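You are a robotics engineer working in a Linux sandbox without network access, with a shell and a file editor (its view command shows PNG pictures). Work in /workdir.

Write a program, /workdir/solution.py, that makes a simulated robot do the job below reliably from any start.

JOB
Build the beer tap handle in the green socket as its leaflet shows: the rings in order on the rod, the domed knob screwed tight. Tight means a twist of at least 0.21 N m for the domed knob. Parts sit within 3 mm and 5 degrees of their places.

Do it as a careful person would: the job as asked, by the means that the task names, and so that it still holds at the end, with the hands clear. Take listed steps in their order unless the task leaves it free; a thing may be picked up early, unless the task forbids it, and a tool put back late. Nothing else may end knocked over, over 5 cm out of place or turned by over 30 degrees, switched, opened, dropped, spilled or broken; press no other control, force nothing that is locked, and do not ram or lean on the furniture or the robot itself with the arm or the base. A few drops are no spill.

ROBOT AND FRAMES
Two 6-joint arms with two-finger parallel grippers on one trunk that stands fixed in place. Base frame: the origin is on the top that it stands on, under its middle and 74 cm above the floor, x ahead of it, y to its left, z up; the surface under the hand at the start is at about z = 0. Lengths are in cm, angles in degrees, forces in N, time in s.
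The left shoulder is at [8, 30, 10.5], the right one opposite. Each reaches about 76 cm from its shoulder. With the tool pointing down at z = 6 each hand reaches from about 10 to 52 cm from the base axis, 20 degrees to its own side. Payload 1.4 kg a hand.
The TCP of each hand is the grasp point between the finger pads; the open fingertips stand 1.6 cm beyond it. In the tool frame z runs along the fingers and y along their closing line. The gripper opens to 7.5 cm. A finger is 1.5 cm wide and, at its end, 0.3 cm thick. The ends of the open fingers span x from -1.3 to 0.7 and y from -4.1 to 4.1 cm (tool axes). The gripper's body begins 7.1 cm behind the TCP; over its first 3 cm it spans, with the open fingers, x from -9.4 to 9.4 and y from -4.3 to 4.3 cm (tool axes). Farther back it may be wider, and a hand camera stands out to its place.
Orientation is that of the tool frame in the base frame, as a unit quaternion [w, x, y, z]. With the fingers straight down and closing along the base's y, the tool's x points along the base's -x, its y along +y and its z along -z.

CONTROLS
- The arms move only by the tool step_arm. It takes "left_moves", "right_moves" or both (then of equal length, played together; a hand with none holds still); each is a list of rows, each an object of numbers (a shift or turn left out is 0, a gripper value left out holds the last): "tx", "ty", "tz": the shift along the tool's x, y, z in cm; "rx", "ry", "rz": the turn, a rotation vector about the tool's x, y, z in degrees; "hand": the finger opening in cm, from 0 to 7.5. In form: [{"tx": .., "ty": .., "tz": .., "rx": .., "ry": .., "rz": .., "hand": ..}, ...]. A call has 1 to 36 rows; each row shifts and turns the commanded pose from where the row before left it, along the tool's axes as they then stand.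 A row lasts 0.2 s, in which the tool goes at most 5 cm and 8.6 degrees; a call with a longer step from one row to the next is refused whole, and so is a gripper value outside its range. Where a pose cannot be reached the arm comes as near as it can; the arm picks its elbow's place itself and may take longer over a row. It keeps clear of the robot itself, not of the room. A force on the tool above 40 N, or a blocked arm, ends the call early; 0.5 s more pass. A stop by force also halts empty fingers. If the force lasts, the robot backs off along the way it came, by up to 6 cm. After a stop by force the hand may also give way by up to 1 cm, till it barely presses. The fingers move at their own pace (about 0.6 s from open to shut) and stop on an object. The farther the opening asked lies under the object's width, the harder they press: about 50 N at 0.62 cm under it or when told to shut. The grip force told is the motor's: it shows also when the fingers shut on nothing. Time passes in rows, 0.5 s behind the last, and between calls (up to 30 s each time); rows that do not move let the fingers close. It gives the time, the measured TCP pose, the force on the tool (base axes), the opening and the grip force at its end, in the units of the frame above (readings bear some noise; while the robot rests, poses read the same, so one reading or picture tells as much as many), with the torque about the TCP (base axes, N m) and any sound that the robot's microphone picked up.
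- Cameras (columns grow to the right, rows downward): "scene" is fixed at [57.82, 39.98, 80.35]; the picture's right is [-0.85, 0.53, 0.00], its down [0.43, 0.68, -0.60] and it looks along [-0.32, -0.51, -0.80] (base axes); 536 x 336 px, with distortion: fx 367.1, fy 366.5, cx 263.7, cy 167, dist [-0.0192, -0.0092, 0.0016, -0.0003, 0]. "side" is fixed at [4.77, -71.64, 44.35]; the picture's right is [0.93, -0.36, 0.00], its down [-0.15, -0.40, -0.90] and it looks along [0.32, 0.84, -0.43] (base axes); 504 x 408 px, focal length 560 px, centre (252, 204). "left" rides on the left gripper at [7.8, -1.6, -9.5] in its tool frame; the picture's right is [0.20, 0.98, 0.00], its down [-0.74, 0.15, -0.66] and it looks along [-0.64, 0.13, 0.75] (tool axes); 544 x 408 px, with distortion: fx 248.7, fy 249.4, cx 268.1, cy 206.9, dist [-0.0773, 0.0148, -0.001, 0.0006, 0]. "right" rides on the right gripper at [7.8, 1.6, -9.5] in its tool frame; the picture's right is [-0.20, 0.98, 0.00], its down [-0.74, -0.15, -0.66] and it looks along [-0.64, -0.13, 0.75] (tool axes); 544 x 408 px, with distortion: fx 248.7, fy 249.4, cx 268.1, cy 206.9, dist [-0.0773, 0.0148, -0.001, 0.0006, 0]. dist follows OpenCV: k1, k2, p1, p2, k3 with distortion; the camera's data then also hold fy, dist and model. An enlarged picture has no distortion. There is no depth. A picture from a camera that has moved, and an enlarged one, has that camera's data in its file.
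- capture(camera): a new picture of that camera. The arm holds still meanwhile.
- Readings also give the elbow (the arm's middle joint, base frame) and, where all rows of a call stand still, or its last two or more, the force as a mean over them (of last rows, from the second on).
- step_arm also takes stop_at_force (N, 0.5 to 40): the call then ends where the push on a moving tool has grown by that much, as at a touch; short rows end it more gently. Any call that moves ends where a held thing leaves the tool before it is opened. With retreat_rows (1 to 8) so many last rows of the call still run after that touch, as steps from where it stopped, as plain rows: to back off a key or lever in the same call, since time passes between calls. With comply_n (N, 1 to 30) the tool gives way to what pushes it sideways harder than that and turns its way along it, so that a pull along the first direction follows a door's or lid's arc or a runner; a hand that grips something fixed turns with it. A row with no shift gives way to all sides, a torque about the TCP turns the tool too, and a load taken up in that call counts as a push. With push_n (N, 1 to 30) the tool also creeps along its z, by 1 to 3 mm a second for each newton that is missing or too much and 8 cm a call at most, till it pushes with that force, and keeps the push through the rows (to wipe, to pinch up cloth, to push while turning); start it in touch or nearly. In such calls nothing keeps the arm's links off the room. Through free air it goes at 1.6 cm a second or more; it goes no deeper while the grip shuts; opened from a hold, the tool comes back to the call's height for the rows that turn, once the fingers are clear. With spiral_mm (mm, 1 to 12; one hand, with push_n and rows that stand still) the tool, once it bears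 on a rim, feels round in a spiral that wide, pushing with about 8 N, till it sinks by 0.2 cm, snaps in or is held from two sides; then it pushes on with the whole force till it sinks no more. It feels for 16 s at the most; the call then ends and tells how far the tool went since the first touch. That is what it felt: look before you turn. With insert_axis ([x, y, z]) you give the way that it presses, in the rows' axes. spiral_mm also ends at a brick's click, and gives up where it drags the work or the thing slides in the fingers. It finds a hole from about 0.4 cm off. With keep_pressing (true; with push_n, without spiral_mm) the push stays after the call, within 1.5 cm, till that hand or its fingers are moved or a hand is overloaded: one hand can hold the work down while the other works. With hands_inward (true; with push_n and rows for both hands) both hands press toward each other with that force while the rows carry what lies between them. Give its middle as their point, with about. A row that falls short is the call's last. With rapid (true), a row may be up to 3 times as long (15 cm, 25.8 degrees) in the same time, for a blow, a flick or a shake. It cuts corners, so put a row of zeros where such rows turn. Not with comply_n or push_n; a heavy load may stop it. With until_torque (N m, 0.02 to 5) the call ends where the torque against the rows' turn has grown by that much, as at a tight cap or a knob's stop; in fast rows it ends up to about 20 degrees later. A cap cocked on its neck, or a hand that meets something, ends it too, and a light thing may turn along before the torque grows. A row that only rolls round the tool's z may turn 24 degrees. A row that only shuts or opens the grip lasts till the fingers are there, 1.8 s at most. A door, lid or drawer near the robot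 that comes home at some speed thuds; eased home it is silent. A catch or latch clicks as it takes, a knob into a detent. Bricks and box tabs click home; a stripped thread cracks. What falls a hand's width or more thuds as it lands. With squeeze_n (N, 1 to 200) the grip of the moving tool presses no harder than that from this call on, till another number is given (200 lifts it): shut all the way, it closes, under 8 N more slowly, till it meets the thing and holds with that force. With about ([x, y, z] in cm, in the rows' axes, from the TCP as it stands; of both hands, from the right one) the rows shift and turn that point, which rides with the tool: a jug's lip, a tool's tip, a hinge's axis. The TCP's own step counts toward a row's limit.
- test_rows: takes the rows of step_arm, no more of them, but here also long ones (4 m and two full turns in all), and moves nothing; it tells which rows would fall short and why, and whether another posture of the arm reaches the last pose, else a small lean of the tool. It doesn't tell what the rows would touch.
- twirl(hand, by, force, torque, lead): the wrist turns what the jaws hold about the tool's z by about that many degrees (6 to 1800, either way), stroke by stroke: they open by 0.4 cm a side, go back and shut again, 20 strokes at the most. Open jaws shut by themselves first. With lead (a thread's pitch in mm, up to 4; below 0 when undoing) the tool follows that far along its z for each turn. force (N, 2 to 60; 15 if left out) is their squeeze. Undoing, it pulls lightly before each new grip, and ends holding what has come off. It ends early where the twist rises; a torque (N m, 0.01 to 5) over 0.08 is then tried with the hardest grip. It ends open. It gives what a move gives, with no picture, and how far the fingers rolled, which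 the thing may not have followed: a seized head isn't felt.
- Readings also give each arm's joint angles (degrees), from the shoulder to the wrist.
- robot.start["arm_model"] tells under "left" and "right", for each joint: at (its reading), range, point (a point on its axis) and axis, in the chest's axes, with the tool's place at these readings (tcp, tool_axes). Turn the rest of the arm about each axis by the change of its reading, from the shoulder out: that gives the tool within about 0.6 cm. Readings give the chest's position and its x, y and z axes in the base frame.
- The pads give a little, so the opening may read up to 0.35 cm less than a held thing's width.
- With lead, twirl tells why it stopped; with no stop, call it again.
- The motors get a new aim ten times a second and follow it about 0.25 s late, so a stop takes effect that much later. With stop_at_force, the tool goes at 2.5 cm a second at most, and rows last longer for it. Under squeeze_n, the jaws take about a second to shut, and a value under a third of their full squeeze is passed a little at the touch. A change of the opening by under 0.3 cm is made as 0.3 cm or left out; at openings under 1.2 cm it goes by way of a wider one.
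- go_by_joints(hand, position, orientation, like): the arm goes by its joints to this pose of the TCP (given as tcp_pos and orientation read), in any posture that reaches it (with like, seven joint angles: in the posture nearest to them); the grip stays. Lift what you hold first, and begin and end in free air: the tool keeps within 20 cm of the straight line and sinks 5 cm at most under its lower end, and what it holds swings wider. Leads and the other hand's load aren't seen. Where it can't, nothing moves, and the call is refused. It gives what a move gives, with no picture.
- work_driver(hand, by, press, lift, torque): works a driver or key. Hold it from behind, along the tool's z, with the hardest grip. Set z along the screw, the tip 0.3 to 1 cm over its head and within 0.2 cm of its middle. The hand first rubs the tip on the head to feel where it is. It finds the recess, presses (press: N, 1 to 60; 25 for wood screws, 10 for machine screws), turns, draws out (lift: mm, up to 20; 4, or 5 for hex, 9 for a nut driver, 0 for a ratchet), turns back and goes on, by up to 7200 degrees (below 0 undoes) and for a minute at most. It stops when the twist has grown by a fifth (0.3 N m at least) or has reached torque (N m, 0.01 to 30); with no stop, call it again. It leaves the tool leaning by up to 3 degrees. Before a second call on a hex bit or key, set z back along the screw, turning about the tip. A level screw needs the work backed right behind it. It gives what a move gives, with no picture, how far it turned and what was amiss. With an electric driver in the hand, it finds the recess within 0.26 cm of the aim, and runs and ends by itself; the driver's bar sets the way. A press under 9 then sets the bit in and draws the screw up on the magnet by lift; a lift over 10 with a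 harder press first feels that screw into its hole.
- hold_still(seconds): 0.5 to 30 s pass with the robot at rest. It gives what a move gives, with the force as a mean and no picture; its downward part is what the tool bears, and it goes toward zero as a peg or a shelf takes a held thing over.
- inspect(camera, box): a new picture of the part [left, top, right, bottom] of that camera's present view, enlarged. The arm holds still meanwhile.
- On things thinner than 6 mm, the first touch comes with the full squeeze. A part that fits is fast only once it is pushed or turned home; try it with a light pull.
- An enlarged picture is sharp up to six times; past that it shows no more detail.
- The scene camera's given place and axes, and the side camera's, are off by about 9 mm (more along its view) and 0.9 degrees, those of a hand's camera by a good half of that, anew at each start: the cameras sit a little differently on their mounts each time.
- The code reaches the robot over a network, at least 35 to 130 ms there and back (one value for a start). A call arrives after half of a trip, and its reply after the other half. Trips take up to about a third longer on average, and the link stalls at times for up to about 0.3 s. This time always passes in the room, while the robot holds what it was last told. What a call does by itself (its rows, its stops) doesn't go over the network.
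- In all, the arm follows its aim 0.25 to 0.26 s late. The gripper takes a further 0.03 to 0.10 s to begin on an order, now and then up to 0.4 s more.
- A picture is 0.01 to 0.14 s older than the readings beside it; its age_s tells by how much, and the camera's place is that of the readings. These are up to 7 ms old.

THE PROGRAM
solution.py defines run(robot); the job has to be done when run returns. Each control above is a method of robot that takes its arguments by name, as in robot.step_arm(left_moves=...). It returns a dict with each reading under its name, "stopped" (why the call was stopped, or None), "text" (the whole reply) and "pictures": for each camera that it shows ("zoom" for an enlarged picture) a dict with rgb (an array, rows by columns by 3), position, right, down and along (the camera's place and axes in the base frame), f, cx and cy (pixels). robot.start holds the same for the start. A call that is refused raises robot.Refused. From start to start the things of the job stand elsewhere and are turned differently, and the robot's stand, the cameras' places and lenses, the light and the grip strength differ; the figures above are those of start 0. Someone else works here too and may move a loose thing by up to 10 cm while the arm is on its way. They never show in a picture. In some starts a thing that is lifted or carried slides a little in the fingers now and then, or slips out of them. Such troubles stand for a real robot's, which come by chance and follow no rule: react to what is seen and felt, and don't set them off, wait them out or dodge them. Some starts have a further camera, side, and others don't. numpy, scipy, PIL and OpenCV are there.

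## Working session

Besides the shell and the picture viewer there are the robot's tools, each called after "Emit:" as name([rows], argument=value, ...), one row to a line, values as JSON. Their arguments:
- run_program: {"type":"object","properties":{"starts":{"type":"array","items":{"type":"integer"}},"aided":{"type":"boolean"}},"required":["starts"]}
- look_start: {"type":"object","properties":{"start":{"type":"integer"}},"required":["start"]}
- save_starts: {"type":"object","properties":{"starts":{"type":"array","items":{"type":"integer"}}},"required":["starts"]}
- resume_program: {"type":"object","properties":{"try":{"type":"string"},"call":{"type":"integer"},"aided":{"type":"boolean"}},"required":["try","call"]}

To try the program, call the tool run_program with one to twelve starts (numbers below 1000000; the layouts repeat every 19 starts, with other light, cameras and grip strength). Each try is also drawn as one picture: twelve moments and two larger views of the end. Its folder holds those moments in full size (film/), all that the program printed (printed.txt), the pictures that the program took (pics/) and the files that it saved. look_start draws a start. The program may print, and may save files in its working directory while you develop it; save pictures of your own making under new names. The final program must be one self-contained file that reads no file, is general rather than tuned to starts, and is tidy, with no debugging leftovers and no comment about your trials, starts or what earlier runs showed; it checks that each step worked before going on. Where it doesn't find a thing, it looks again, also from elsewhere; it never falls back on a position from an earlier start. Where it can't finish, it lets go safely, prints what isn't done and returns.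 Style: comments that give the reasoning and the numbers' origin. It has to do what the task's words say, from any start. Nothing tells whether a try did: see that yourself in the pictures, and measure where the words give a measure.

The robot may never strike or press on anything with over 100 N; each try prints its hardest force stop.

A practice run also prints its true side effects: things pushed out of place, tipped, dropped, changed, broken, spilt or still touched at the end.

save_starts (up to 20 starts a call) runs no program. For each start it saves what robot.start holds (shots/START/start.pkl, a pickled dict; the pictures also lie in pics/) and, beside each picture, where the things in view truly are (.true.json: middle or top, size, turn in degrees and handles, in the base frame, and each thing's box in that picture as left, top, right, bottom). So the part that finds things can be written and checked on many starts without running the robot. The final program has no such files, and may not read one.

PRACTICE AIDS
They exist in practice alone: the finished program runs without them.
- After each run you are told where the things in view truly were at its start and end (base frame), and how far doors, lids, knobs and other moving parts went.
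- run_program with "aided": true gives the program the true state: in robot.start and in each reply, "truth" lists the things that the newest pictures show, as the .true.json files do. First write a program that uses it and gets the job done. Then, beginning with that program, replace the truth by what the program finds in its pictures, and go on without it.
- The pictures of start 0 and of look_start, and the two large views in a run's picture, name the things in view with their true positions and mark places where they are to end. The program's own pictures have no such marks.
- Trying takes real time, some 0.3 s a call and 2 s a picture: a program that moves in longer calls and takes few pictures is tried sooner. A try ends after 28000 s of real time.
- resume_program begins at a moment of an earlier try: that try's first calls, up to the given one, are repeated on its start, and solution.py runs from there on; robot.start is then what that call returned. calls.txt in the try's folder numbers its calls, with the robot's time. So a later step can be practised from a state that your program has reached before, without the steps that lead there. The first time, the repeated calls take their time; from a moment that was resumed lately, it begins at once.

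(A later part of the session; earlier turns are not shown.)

```bash
cd /workdir && ls && wc -l src/*.py && cat src/g_job.py
```

```text
__pycache__
build.sh
dev
pics
runs
shots
solution.py
src
start0
tab.py
   92 src/a_head.py
  121 src/b_things.py
  174 src/c_vision.py
  323 src/d_arm.py
  122 src/e_room.py
  255 src/f_find.py
  523 src/g_job.py
 1610 total


# ---------------------------------------------------------------- the job

# The wrist reaches the top of the rod only with the fingers leaning outward, so all is gripped at this tilt.
TILT = 25
GRASP_HEIGHT = 1.9       # of the TCP over a part's foot: the fingertips, 1.6 cm beyond, stay just above that
ROD_GRASP = 10.6         # over the rod's foot: as low as it can be with the rod's tip clear of the palm
HOVER = 4.0              # lifts fingertips and load over the tallest part
PITCH, KNOB_START = 0.125, 17.0          # the rod's M8 thread, and the height of the knob's foot where it begins
TIGHT, TORQUE_AIM = 0.21, 0.34           # N m; the aim leaves room for the reading's error, about 0.08


def hold(axis_point, yaw, tilt=TILT, behind=None):
    """The tool's pose for holding an upright thing. The pads' middle lies 1 cm beyond the TCP."""
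    behind = np.sin(np.radians(tilt)) if behind is None else behind
    return Pose(axis_point - behind * spin(yaw)[:, 0], aim(yaw, tilt))


def opening(kind):
    return 2 * kind.radius + 1.6


class Job(Finder):
    def __init__(self, robot):
        super().__init__(robot)
        self.undone = [ROD, *PARTS]
        self.stack_top = ROD_SEAT + FERRULE_TOP
        self.rod = None                  # its pose while it stands in its holder
        self.held = None                 # (arm, kind, its pose in the tool's axes) while something is carried
        self.hanging = None              # the height of a part that is on the rod but not home
        self.idle_torques = []           # readings while the knob turns freely: the joints' friction
        self.twist = 0.0                 # the most that the knob has been tightened with

    def build(self):
        self.prepare()
        self.persist(ROD, self.set_rod, self.rod_stands)
        for ring in RINGS:
            self.persist(ring, self.thread, self.sits)
        self.persist(KNOB, self.screw_on, self.sits)

    def persist(self, kind, step, worked, tries=6):
        """Does a step till the pictures show that it has worked."""
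        for _ in range(tries):
            try:
                step(kind)
            except Trouble as trouble:
                print(f"Trouble with the {kind.name}: {trouble}.")
                self.recover()
            try:
                if not self.held and worked(kind):
                    return self.undone.remove(kind)
            except Trouble as trouble:
                print(f"Trouble in looking at the {kind.name}: {trouble}.")
        raise Trouble(f"the {kind.name} did not get to its place in {tries} tries")

    def prepare(self):
        """Finds everything, and learns the arms' errors while the socket is still bare."""
        for arm in self.arms:            # a hand may start astride the rod, so it goes straight up
            arm.glide(Pose(arm.tool().p + 8.8 * UP, aim(0, 22)))
        self.find_socket()
        self.calibrate(self.right, (21.5, 23), 5)
        self.calibrate(self.left, (21.5, 23), 5)
        if not self.right.ready():
            raise Trouble("the right hand's camera could not be calibrated")
        self.chart()
        self.rod = self.find_rod()
        self.room.least_height = 2.4     # with the 1.5 cm that every way keeps, this clears any part
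        self.search(lambda: len(self.things) == len(PARTS), self.socket.p, 25)
        self.chart()
        self.calibrate(self.right, (6, 14), 5)

    # -- moves that all steps use

    def best_heading(self, arm, poses, width, skip, headings=None):
        """The heading at which the tool takes all of poses(heading) most freely, and its merit (negative: none does)."""
        bearing = arm.bearing(poses(0)[0].p)
        headings = bearing + np.arange(-100, 101, 5) if headings is None else np.array(headings)
        tried = [pose for h in headings for pose in poses(h)]
        q, slack = arm.solve(np.array([t.p for t in tried]), np.array([t.R for t in tried]))
        slack = slack.reshape(len(headings), -1).min(1)
        room = arm.clearance(q, self.room, width, skip).reshape(len(headings), -1).min(1)
        merit = np.minimum(room, 2.5) + np.minimum(slack, 20) / 20 + 1 - np.abs(wrap(headings - bearing, 360)) / 180
        merit[(room < 0.3) | (slack < 3)] = -1
        return headings[merit.argmax()], merit.max()

    def sink(self, arm, top, start, depth, step, give=0.5):
        """Lowers the tool under the pose top, from start to depth, till it lags by give. Returns how far it is down.

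        The arm yields about 5 N/cm, so the lag tells of a touch long before the force reading does.
        """
        for asked in np.linspace(start, depth, int((depth - start) / step) + 2)[1:]:
            arm.glide(top.shifted(-asked * UP), 0.6, free=False)
            sunk = top.p[2] - arm.tool().p[2]
            if asked - sunk > give:
                break
        return sunk

    def work_in(self, arm, top, depth, step):
        """Sinks a part into its fit, with a tremor wherever it catches. Returns how far it is down."""
        sunk = 0.0
        for _ in range(5):
            sunk = self.sink(arm, top, min(sunk, depth), depth, step)
            if sunk > depth - 0.2:
                break
            caught = sunk
            arm.shake()
            sunk = top.p[2] - arm.tool().p[2]
            if sunk < caught + 0.25:
                break
        return sunk

    def let_go(self, arm, width):
        """Opens where the hand stands, and leaves: level if the rod may be between the fingers, else upward."""
        now = arm.tool()
        arm.glide(now, free=False)
        arm.grip(width)
        arm.load = arm.load[:0]
        if self.held and self.held[0] is arm:
            self.held = None
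        if arm.clearance([arm.q], self.room, 0, [name for name in self.room.posts if name != "rod"] + ["table"]) < 1:
            arm.glide(now.shifted(0.7 * UP - 5.5 * spin(heading(now.R))[:, 0]))
        elif now.p[2] < GRASP_HEIGHT + HOVER:
            arm.glide(now.shifted((GRASP_HEIGHT + HOVER - now.p[2]) * UP))

    def recover(self, for_good=False):
        """After trouble: what is still in the fingers is set down, and the hand gets clear.

        The rod would not stand on the table, so it stays in the hand for the next try, or goes back into its holder.
        """
        for arm in self.arms:
            try:
                if self.held and self.held[0] is arm:
                    _, kind, grip = self.held
                    arm.call([{}, {}])
                    foot = (arm.tool() @ grip).p
                    threaded = kind is not ROD and np.hypot(*(foot - self.socket.p)[:2]) < 1 and foot[2] < TIP_HEIGHT - 0.2
                    if arm.width < kind.radius:
                        self.last_seen[kind] = foot * [1, 1, 0]
                    elif not threaded:
                        arm.glide(arm.tool().shifted(max(HOVER - foot[2], 0.5) * UP), 0.7)
                        if kind is not ROD:
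                            self.put_down(arm, kind, grip)
                        elif for_good:
                            self.return_rod(grip)
                        else:
                            continue
                self.let_go(arm, 6.5)
            except Trouble as trouble:
                print(f"While getting clear: {trouble}.")

    # -- the rod

    def sight_rod(self, rod):
        """The pose of the standing rod from close by, and the share of its outline that fits."""
        view = self.right.look(rod(np.vstack([rectangle(2, 2), rectangle(1, ROD_LENGTH)])))
        poses = [Pose(rod.p, rot(np.radians(lean)) @ rod.R) for lean in grid(*[[0, -1.2, 1.2]] * 2, [0])]
        pose, share = locate(view, rod_outline, poses, 0.7, [0.2, 0.2, 0.2, 0.02, 0.02, 0.001])
        self.trace("rod near", "", view, rod_outline, pose, share)
        return pose, share

    def take_rod(self):
        """Grips the rod along its lean, sets it upright and lifts it out."""
        arm, rod = self.right, self.rod or self.find_rod()
        self.rod, upright = None, Pose(self.holder.p + HOLDER_FLOOR * UP, EYE)

        def poses(yaw):
            grasp = hold(ROD_GRASP * UP, yaw)
            return [rod @ hold(ROD_GRASP * UP, yaw, behind=6), rod @ grasp, upright @ grasp, (upright @ grasp).shifted(3.2 * UP)]

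        yaw, merit = self.best_heading(arm, poses, 5, ["rod"])
        if merit < 0:
            raise Trouble("no free grasp on the rod")
        self.use(arm)
        arm.grip(6.5)
        self.go(arm, poses(yaw)[0])
        rod, share = self.sight_rod(rod)
        if share < 0.45:
            raise Trouble("the rod is not where it was")
        _, grasp, raised, lifted = poses(yaw)
        arm.glide(grasp, 1.0)
        arm.settle(grasp, 0.08, 4)
        grip = arm.tool().inverse() @ rod
        arm.grip(0)
        if not 0.5 < arm.width < 1.4:
            raise Trouble("the rod is not in the fingers")
        self.held = arm, ROD, grip
        arm.glide(raised, 0.5, free=False)
        arm.glide(lifted, 0.7)

    def return_rod(self, grip):
        arm = self.right
        top = Pose(self.holder.p + (HOLDER_TOP + 0.5) * UP, spin((arm.tool() @ grip).yaw())) @ grip.inverse()
        self.go(arm, top.shifted(UP), ["rod", "table"])
        arm.settle(top)
        self.work_in(arm, top, HOLDER_TOP + 1 - HOLDER_FLOOR, 0.3)
        self.room.posts["rod"] = (*self.holder.p[:2], 0.6, 17)

    def over_socket(self, yaws):
        """Holds the rod 1.2 cm over the socket, where its foot shows against the dark hole, and measures its grip anew."""
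        (arm, _, grip), pivot = self.held, ROD_GRASP * UP

        def poses(yaw):
            return [Pose(self.socket.p + z * UP, spin(yaw)) @ grip.inverse() for z in (SOCKET_TOP + 1.2, ROD_SEAT)]

        offset = heading(poses(0)[0].R)
        skip = ["rod", "table", "plate", "boss"]
        yaw, merit = self.best_heading(arm, lambda h: poses(h - offset), 5, skip, None if yaws is None else yaws + offset)
        if merit < 0:
            raise Trouble("no free way to hold the rod over the socket")
        hover = poses(yaw - offset)[0]
        arm.load = grip(rectangle(FERRULE, 0))
        self.go(arm, hover, ["rod", "table"])
        arm.settle(hover, 0.1, 3)
        expected, outline = arm.tool() @ grip @ Pose(pivot, EYE), about(foot_outline, pivot)
        view = arm.look((arm.tool() @ grip)(grid([-2, 2], [-2, 2], [0, 5])))
        view.hidden[:] = 0
        fits = []
        for turn in range(-30, 30, 10):
            prior = expected @ Pose(np.zeros(3), spin(turn))
            guess, _ = match(view, outline, [prior], 1.0)
            fits.append(fit([(view, outline)], guess, [0.1, 0.1, 0.15, 0.03, 0.03, 0.15], prior))
        pose, share = max(fits, key=lambda entry: entry[1])
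        self.trace("foot", "", view, outline, pose, share)
< truncated lines 268-289 >
...       return self.let_go(arm, 6.5)
            arm.glide(top.shifted(0.9 * UP), 0.6)
        raise Trouble("the rod's foot does not enter the socket")

    def glances(self, points):
        """Stops wherever the hand camera has the points in sight: where it is, if it does, then at two other places."""
        arm = self.right
        arm.lens.pose = arm.camera()
        if arm.lens.shows(arm.lens.pixels(points.mean(0, keepdims=True)), 30).all():
            yield
        yield from self.tour(arm, points, (points[:, 2].max() - 4, 23), 2, [arm.q])

    def rod_stands(self, _):
        seat = Pose(self.socket.p + ROD_SEAT * UP, EYE)
        for _ in self.glances(seat(np.vstack([rectangle(1, 2), rectangle(0.5, ROD_LENGTH)]))):
            pose, share = self.sight_rod(seat)
            if share > 0.5 and abs(pose.p[2] - ROD_SEAT) < 0.5 and pose.lean() < 4:
                self.room.posts["rod"] = (*self.socket.p[:2], 0.6, TIP_HEIGHT)
                return True
        return False

    # -- picking up and setting down

    def grasp_plan(self, arm, kind, foot, tilt):
        def poses(yaw):
            return [hold(foot + (GRASP_HEIGHT + rise) * UP, yaw, tilt) for rise in (0, HOVER)]
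        return self.best_heading(arm, poses, opening(kind), [kind.name, "table"])

    def grasp_plans(self, kind, foot):
        """Arms, headings and tilts to take the part with, best first. The right arm at the working tilt is preferred."""
        yaw, merit = self.grasp_plan(self.right, kind, foot, TILT)
        if merit > 2.6:
            yield self.right, yaw, TILT
        plans = []
        for arm, tilt in itertools.product(filter(Arm.ready, self.arms), (-28, -20, -10, 0, 10, TILT, 35, 42)):
            yaw, merit = self.grasp_plan(arm, kind, foot, tilt)
            if merit > 0:
                plans.append((merit + 0.7 * (arm is self.right and tilt == TILT) - abs(tilt - 15) / 100, arm, yaw, tilt))
        for plan in sorted(plans, key=lambda plan: -plan[0]):
            yield plan[1:]

    def fetch(self, kind):
        """Gets the part into the right hand at the working tilt, by way of a better spot if need be."""
        for _ in range(5):
            foot = self.place_of(kind).p
            arm, yaw, tilt = self.approach(kind, foot)
            view = arm.look(foot + kind.box(2.0))          # it may have been moved since it was last seen
            pose, score = self.recognise(view, kind, foot + kind.height / 2 * UP, 1.5)
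            self.forget(kind)
            if score > 0.5:
                self.note(kind, pose)
                if np.linalg.norm((pose.p - foot)[:2]) < 1.0:
                    grip = self.pick(arm, kind, yaw, tilt)
                    if arm is self.right and tilt == TILT:
                        return grip
                    self.put_down(arm, kind, grip)
        raise Trouble(f"the {kind.name} keeps changing its place")

    def approach(self, kind, foot):
        """Hovers over the part by the best plan that has a free way, and gives that plan."""
        for arm, yaw, tilt in self.grasp_plans(kind, foot):
            hover, grasp = (hold(foot + (GRASP_HEIGHT + rise) * UP, yaw, tilt) for rise in (HOVER, 0))
            self.use(arm)
            arm.grip(opening(kind))
            if arm.may_pass([hover, grasp]) and self.reach(arm, hover):
                return arm, yaw, tilt
        self.forget(kind)
        raise Trouble(f"no free grasp on the {kind.name}")

    def pick(self, arm, kind, yaw, tilt):
        """Takes the part off the table and gives its pose in the tool's axes."""
        # A ring that narrows upward is only held by friction on its slope, and only safely by its lowest rim:
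        # the fingertips rest on the table, square to its middle, and squeeze gently so as not to pop it out.
        tapers = kind.bore and kind.wall[-1][0] < kind.wall[0][0]
        foot = self.things[kind].p
        above = hold(foot + (GRASP_HEIGHT + 0.5) * UP, yaw, tilt, max(tilt - TILT, 0) / 35 if tapers else None)
        arm.glide(above, 1.0)
        arm.settle(above, 0.07, 4)
        self.sink(arm, above, 0.5, 1.8 if tapers else 0.5, 0.3, 0.45)
        grip = arm.tool().inverse() @ Pose(foot, spin(yaw))
        self.forget(kind)
        arm.grip(0, 12 if tapers else 40)
        self.held = arm, kind, grip
        arm.glide(above.shifted((HOVER - 0.3) * UP), 1.0)
        return self.in_hand(arm, kind, grip, arm.look((arm.tool() @ grip)(kind.box(0.8))))

    def in_hand(self, arm, kind, grip, view):
        """The held part's pose in the tool's axes, which was last known to be grip."""
        view.hidden[:] = 0
        expected, pivot = arm.tool() @ grip, (arm.tool() @ grip)(0.8 * UP)
        poses = [expected.turned(rot(np.radians(swing) * arm.tool().R[:, 1]), pivot) for swing in (0, -5, 5, -10, 10, -15, 15, -20, 20)]
        pose, share = locate(view, kind.outline, poses, 1.0, [0.2, 0.1, 0.15, 0.02, 0.1, 0.001])
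        self.trace("in hand", kind.name, view, kind.outline, pose, share)
        if share < 0.45 or arm.width < 1.4 * kind.radius:
            raise Trouble(f"the {kind.name} is not seen in the fingers")
        grip = arm.tool().inverse() @ pose
        arm.load, self.held = grip(kind.corners(8)), (arm, kind, grip)
        return grip

    def put_down(self, arm, kind, grip):
        """Sets the held part on a free spot where the right hand can take it easily."""
        spots = CELLS[np.linalg.norm(CELLS - self.right.chain.points[0], axis=1) > 23]     # nearer, the arm is in its own way
        free = np.minimum(self.room.distance(spots, ["table"]), 8) - 0.08 * np.linalg.norm(spots - arm.tool().p, axis=1)
        for spot in spots[np.argsort(-free - self.random.uniform(0, 0.5, len(free)))[:150]] * [1, 1, 0]:
            def poses(yaw):
                return [Pose(spot + z * UP, spin(yaw)) @ grip.inverse() for z in (HOVER, 0.6)]
            if self.grasp_plan(self.right, kind, spot, TILT)[1] > 3.8:
                yaw, merit = self.best_heading(arm, poses, opening(kind), ["table"])
                hover, low = poses(yaw)
                if merit > 3 and self.reach(arm, hover):
                    self.examine(arm, spot + UP)           # someone may have put a part there
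                    if self.room.distance(spot[None] + UP, ["table"])[0] > kind.radius + 1:
                        break
        else:
            raise Trouble(f"no free spot for the {kind.name}")
        arm.glide(low, 1.0)
        self.sink(arm, low, 0.3, 1.8, 0.3, 0.45)
        self.note(kind, Pose(spot, EYE))
        self.let_go(arm, opening(kind))

    # -- the rings

    def over_tip(self, kind, grip, yaw):
        """Brings the held part 4 mm over the rod's tip, both measured in one picture. Gives the tool's pose there."""
        arm, tip = self.right, Pose(self.socket.p + TIP_HEIGHT * UP, spin(yaw))
        self.go(arm, tip.shifted(2.2 * UP) @ grip.inverse())       # from 2 cm up, the part does not hide the tip
        view = arm.look(np.vstack([(arm.tool() @ grip)(kind.box(0.4)), tip(rectangle(1, -3))]))
        grip = self.in_hand(arm, kind, grip, view)
        outline = functools.partial(tip_outline, bare=min(4.0, TIP_HEIGHT - self.stack_top - 0.3))
        seen, share = locate(view, outline, [tip], 0.5, [0.1, 0.15, 0.03, 0.005, 0.005, 0.001])
        self.trace("tip", kind.name, view, outline, seen, share)
        return Pose((seen if share > 0.5 else tip).p + 0.4 * UP, tip.R) @ grip.inverse()

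    def put_on(self, kind, yaw, depth, enough):
        """Lowers the held part over the rod's tip by depth, or at least by enough. Gives the pose it began from."""
        arm = self.right
        for attempt in range(5):
            top = self.over_tip(kind, self.held[2], yaw)
            top = top.shifted(self.random.normal(0, 0.04 * min(attempt, 2), 3) * [1, 1, 0])
            arm.glide(top, 0.6)
            arm.settle(top)
            if self.work_in(arm, top, depth, 0.35) > enough:
                return top
            arm.glide(top.shifted(1.8 * UP), 0.6)
        raise Trouble(f"the {kind.name} does not go onto the rod")

    def on_rod(self, grip, heights, swings=(0,)):
        """The best heading for holding a part on the rod at these heights, and its merit."""
        def poses(yaw):
            return [Pose(self.socket.p + z * UP, spin(yaw + s)) @ grip.inverse() for z in heights for s in swings]
        return self.best_heading(self.right, poses, 5.8, ["rod", "stack"])

    def grip_on_rod(self, kind, yaw, squeeze):
        """Takes hold of the part that hangs on the rod, coming in level. Gives its pose in the tool's axes."""
        arm, part = self.right, Pose(self.socket.p + self.hanging * UP, spin(yaw))
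        grasp = part @ hold(GRASP_HEIGHT * UP, 0)
        arm.grip(opening(kind))
        self.go(arm, part @ hold(GRASP_HEIGHT * UP, 0, behind=6))
        arm.glide(grasp, 1.0)
        arm.settle(grasp, 0.08, 3)
        self.held, self.hanging = (arm, kind, arm.tool().inverse() @ part), None
        arm.grip(0, squeeze)
        return self.held[2]

    def thread(self, kind):
        arm, loose = self.right, self.hanging is None
        lowest = max(self.stack_top, TIP_HEIGHT - 8.8)             # its seat, or where the rod's tip nears the palm
        height = TIP_HEIGHT + 0.4 if loose else self.hanging
        grip = self.fetch(kind) if loose else hold(GRASP_HEIGHT * UP, 0).inverse()
        yaw, merit = self.on_rod(grip, (height + 1.8, lowest))
        if merit < 0:
            raise Trouble(f"the {kind.name} cannot be held over the rod")
        depth = min(2.6, max(height - lowest, 0.5))                # past the shoulder under the thread, where it may catch
        if loose:
            top = self.put_on(kind, yaw, depth, depth - 0.5)
        else:
            self.grip_on_rod(kind, yaw, 12)
            top = arm.tool()
            arm.shake()
            self.work_in(arm, top, depth, 0.35)
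        self.sink(arm, top, depth, max(height - lowest, depth), 1.2, 0.8)
        self.let_go(arm, opening(kind))                            # it slides the rest of the way

    def sits(self, kind):
        """Whether the part shows on top of the stack, which it then counts to. Notes if it hangs higher on the rod."""
        self.hanging = None
        if kind in self.things:
            return False
        seats = [Pose(self.socket.p + z * UP, EYE) for z in np.arange(self.stack_top, TIP_HEIGHT, 0.7)]
        for glance, _ in enumerate(self.glances(np.vstack([seats[0](kind.box(0)), seats[-1](kind.box(0))]))):
            tried, fits = seats if glance else seats[:1], []
            view = self.right.look(np.vstack([seat(kind.box(1.0)) for seat in tried]))
            for seat in tried:
                pose, _ = locate(view, kind.outline, [seat], 0.4, [0.1, 0.1, 0.3, 0.01, 0.01, 0.001])
                points, tangents = placed(kind.outline, view, pose)
                upper = points[:, 2] > pose.p[2] + kind.height / 5          # the stack alone would show the lower rim
                fits.append((on_edge(view, pose, *view.edges(*view.normals(points[upper], tangents[upper]), 3)).mean(), pose))
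            share, pose = max(fits, key=lambda entry: entry[0])
            self.trace("sits", kind.name, view, kind.outline, pose, share)
            if share > 0.46:
                self.hanging = pose.p[2]
                if pose.p[2] < self.stack_top + 0.35:
                    break
        else:
            return False
        if kind is KNOB and self.twist < TORQUE_AIM:
            return False
        self.stack_top, self.hanging = self.stack_top + kind.height, None
        self.room.posts["stack"] = (*self.socket.p[:2], 2.1, self.stack_top)
        self.loose.remove(kind)
        return True

    # -- the knob

    def screw_on(self, kind):
        """Turns the knob stroke by stroke. The hand leans, so a stroke swings all of it round the rod."""
        arm, loose = self.right, self.hanging is None
        grip = self.fetch(kind) if loose else hold(GRASP_HEIGHT * UP, 0).inverse()
        for swing in (55, 45, 35, 25):
            middle, merit = self.on_rod(grip, (KNOB_START + 0.5, self.stack_top), (-swing, 0, swing))
            if merit > 2.5:
                break
        if loose:
            height, top = KNOB_START, self.put_on(kind, middle, 1.5, TIP_HEIGHT + 0.4 - KNOB_START - 0.2)
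            grip = self.held[2]
        else:
            height, grip, top = self.hanging, self.grip_on_rod(kind, middle, 15), arm.tool()
        axis, turned_from, self.twist = (top @ grip).p * [1, 1, 0], middle, 0.0

        def turn(start, end, z, free):
            poses = [Pose(axis + z * UP, spin(yaw)) @ grip.inverse() for yaw in np.linspace(start, end, int(abs(end - start) / 6) + 2)[1:]]
            postures, slack = arm.solve(np.array([pose.p for pose in poses]), np.array([pose.R for pose in poses]), arm.q)
            if slack.min() < 0:
                raise Trouble("the wrist cannot make the stroke")
            arm.follow(postures, free)
            return poses[-1]

        for _ in range(int(11 * 180 / swing)):             # it takes about six turns
            if height > self.stack_top + PITCH / 2:        # running down, in a light grip that slips at the seat
                turn(turned_from, middle - swing, height - 0.35, False)
                self.idle_torques.append(arm.torque[2])
                height -= PITCH * (turned_from - middle + swing) / 360
                self.trace_knob(height, arm.torque[2])
            else:
                height = self.stack_top
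                for yaw in np.arange(turned_from, middle - swing + 1, -5):
                    turn(yaw, yaw - 5, height - 0.2, False)
                    self.twist = arm.torque[2] - np.median(self.idle_torques[:12] or 0.1)
                    self.trace_knob(height, self.twist)
                    if self.twist > TORQUE_AIM:
                        print(f"The knob is tight: {self.twist:.2f} N m, where {TIGHT} are asked.")
                        return self.let_go(arm, opening(kind))
            arm.glide(arm.tool(), free=False)
            arm.grip(opening(kind))
            self.held, turned_from = None, middle + swing
            arm.settle(turn(middle - swing, turned_from, height, True), 0.08, 2)
            arm.grip(0, 15 if height > self.stack_top + PITCH / 2 else 45)
            if arm.width < 1.4 * kind.radius:
                raise Trouble("the knob is no longer on the rod")
        raise Trouble("the knob does not get tight")

    def trace_knob(self, *args):
        pass


def run(robot):
    job = Job(robot)
    try:
        job.build()
        print("The tap handle is built.")
    except Trouble as trouble:
        print(f"Giving up: {trouble}. Not done: {', '.join(kind.name for kind in job.undone)}.")
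        job.recover(for_good=True)
    for arm in job.arms:
        try:
            job.park(arm)
        except Trouble as trouble:
            print(f"While parking: {trouble}.")
```

```bash
cd /workdir && cat runs/025_start57/trace.txt | cut -c1-220 | head -80; cat runs/025_start57/printed.txt | head -40
```

```text
[6 v1 r] socket  0.86 lean 1.9 yaw 0
[6 8s] -- calibrate right  5
[12 v2 r] socket  0.85 lean 1.9 yaw -0 at [-0.21  0.51 -0.49]
[15 v4 r] socket  0.89 lean 0.2 yaw -0 at [ 0.1  -0.1   0.29]
[18 v6 r] socket  0.84 lean 0.9 yaw -0 at [ 0.26 -0.47 -0.02]
[21 v8 r] socket  0.78 lean 0.2 yaw 0 at [-0.06  0.17 -0.21]
[24 v10 r] socket  0.86 lean 0.4 yaw -0 at [ 0.06 -0.09 -0.25]
[25 27s] -- calibrate left  5
[32 v12 l] socket  0.89 lean 0.6 yaw -0 at [-1.43  0.11  0.56]
[35 v14 l] socket  0.87 lean 0.8 yaw -0 at [-0.24 -0.49  0.3 ]
[38 v16 l] socket  0.86 lean 0.4 yaw 0 at [ 0.15  0.34 -0.02]
[41 v18 l] socket  0.84 lean 1.0 yaw 1 at [0.74 0.16 0.35]
[44 v20 l] socket  0.78 lean 0.2 yaw 0 at [-0.    0.01  0.07]
[45 51s] -- chart
[45 51s] -- find_rod
[45 51s] -- search   15
[49 v23 r] holder  0.13 lean 0.0 yaw 4 at [ -3.65 -11.92   0.03]
[49 v23 r] recognise red c 0.96 lean 0.1 yaw -0 odd 0.1 at [ -3.14 -11.68  -0.02] err [-0.04  0.12 -0.02] t0
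[50 v24 r] holder  0.09 lean 0.0 yaw 26 at [-6.37  9.    0.07]
[50 v24 r] recognise oak s 0.80 lean 0.0 yaw -0 odd 0.1 at [-4.22 10.45  0.02] err [-0.22  0.15  0.02] t0
[51 v25 r] holder  0.15 lean 0.0 yaw 58 at [-1.24 17.3  -0.02]
[51 v25 r] recognise black 0.93 lean 0.0 yaw -0 odd 0.1 at [-0.2  18.67 -0.06] err [-0.19  0.27 -0.11] t0
[52 v26 r] holder  0.18 lean 0.0 yaw 38 at [ 7.42 18.39  0.03]
[52 v26 r] recognise brown 0.90 lean 0.1 yaw -0 odd 0.0 at [ 9.8  20.52 -0.06] err [-0.2   0.41 -0.06] t0
[53 v27 r] holder  0.08 lean 0.0 yaw 8 at [ -8.17 -18.26   0.05]
[53 v27 r] recognise pale  0.88 lean 0.1 yaw -0 odd 0.1 at [ -7.59 -18.68   0.05] err [-0.1   0.12  0.05] t0
[53 v27 r] recognise oak s 0.61 lean 0.0 yaw -0 odd 2.8 at [ -7.62 -18.66   0.1 ] err [ -3.62 -28.96   0.1 ] t0
[54 v28 r] holder  0.19 lean 0.0 yaw 87 at [ 8.66 12.8   0.08]
[54 v28 r] recognise label 0.70 lean 0.1 yaw 0 odd 0.0 at [ 7.52 12.13 -0.03] err [-0.18  0.32 -0.03] t0
[55 v29 r] holder  0.33 lean 0.0 yaw 1 at [-0.56  2.12 -0.04]
[56 v30 r] holder  0.75 lean 0.0 yaw 0 at [  5.43 -11.8   -0.01]
[60 v32 r] rod  0.72 lean 0.2 yaw -0 at [  5.69 -11.98   1.09] err [ 0.16  0.01 -0.11] t0 yawerr -20.0
[60 66s] -- search   25
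[63 v34 r] recognise brown 0.83 lean 0.0 yaw 0 odd 0.0 at [ 9.87 20.61 -0.07] err [-0.12  0.51 -0.07] t0
[64 v35 r] recognise domed 0.88 lean 0.0 yaw 0 odd 0.1 at [ 8.27 26.1  -0.05] err [-0.22  0.49 -0.05] t0
[65 v36 r] recognise black 0.57 lean 0.1 yaw 0 odd 0.5 at [ 2.12 -0.19 -0.4 ] err [  2.12 -18.59  -0.45] t0
[66 v37 r] recognise domed 0.80 lean 0.0 yaw 0 odd 0.0 at [ 8.28 26.1  -0.05] err [-0.21  0.49 -0.05] t0
[69 72s] -- chart
[69 72s] -- calibrate right  5
[71 v41 r] socket  0.81 lean 0.2 yaw 0 at [-0.01  0.17 -0.03]
[73 v42 r] socket  0.87 lean 0.1 yaw 0 at [-0.16  0.06 -0.  ]
[75 v43 r] socket  0.89 lean 0.5 yaw 0 at [-0.07  0.04 -0.02]
[77 v44 r] socket  0.90 lean 0.3 yaw 0 at [0.04 0.02 0.06]
[79 v45 r] socket  0.90 lean 0.5 yaw -0 at [ 0.19 -0.25  0.03]
[79 91s] -- take_rod
[82 v46 r] rod near  0.91 lean 0.5 yaw -0 at [  5.68 -11.92   0.31] err [ 0.11  0.05 -0.09] t0 yawerr -20.0
[93 v47 r] foot  0.81 lean 0.2 yaw 36 at [ 0.05 -0.04 14.04] err [ 0.06  0.05 -0.16] t1 yawerr -0.0
>>> [93 112s] Trouble with the core rod: no free way to hold the rod over the socket.
[93 112s] -- recover
>>> [97 116s] Trouble with the core rod: no free way to hold the rod over the socket.
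[97 116s] -- recover
>>> [101 119s] Trouble with the core rod: no free way to hold the rod over the socket.
[101 119s] -- recover
>>> [105 123s] Trouble with the core rod: no free way to hold the rod over the socket.
[105 123s] -- recover
>>> [109 127s] Trouble with the core rod: no free way to hold the rod over the socket.
[109 127s] -- recover
>>> [113 131s] Trouble with the core rod: no free way to hold the rod over the socket.
[113 131s] -- recover
>>> [117 135s] Giving up: the core rod did not get to its place in 6 tries. Not done: core rod, brown foot ring, pale ring, red cone ring, black ring, label barrel, oak shoulder ring, domed knob.
[117 135s] -- recover
   sink 2.20 of 0.00..2.57 F[1.1 0.  4.2]
[93 112s] Trouble with the core rod: no free way to hold the rod over the socket.
[97 116s] Trouble with the core rod: no free way to hold the rod over the socket.
[101 119s] Trouble with the core rod: no free way to hold the rod over the socket.
[105 123s] Trouble with the core rod: no free way to hold the rod over the socket.
[109 127s] Trouble with the core rod: no free way to hold the rod over the socket.
[113 131s] Trouble with the core rod: no free way to hold the rod over the socket.
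[117 135s] Giving up: the core rod did not get to its place in 6 tries. Not done: core rod, brown foot ring, pale ring, red cone ring, black ring, label barrel, oak shoulder ring, domed knob. cpu 10
```

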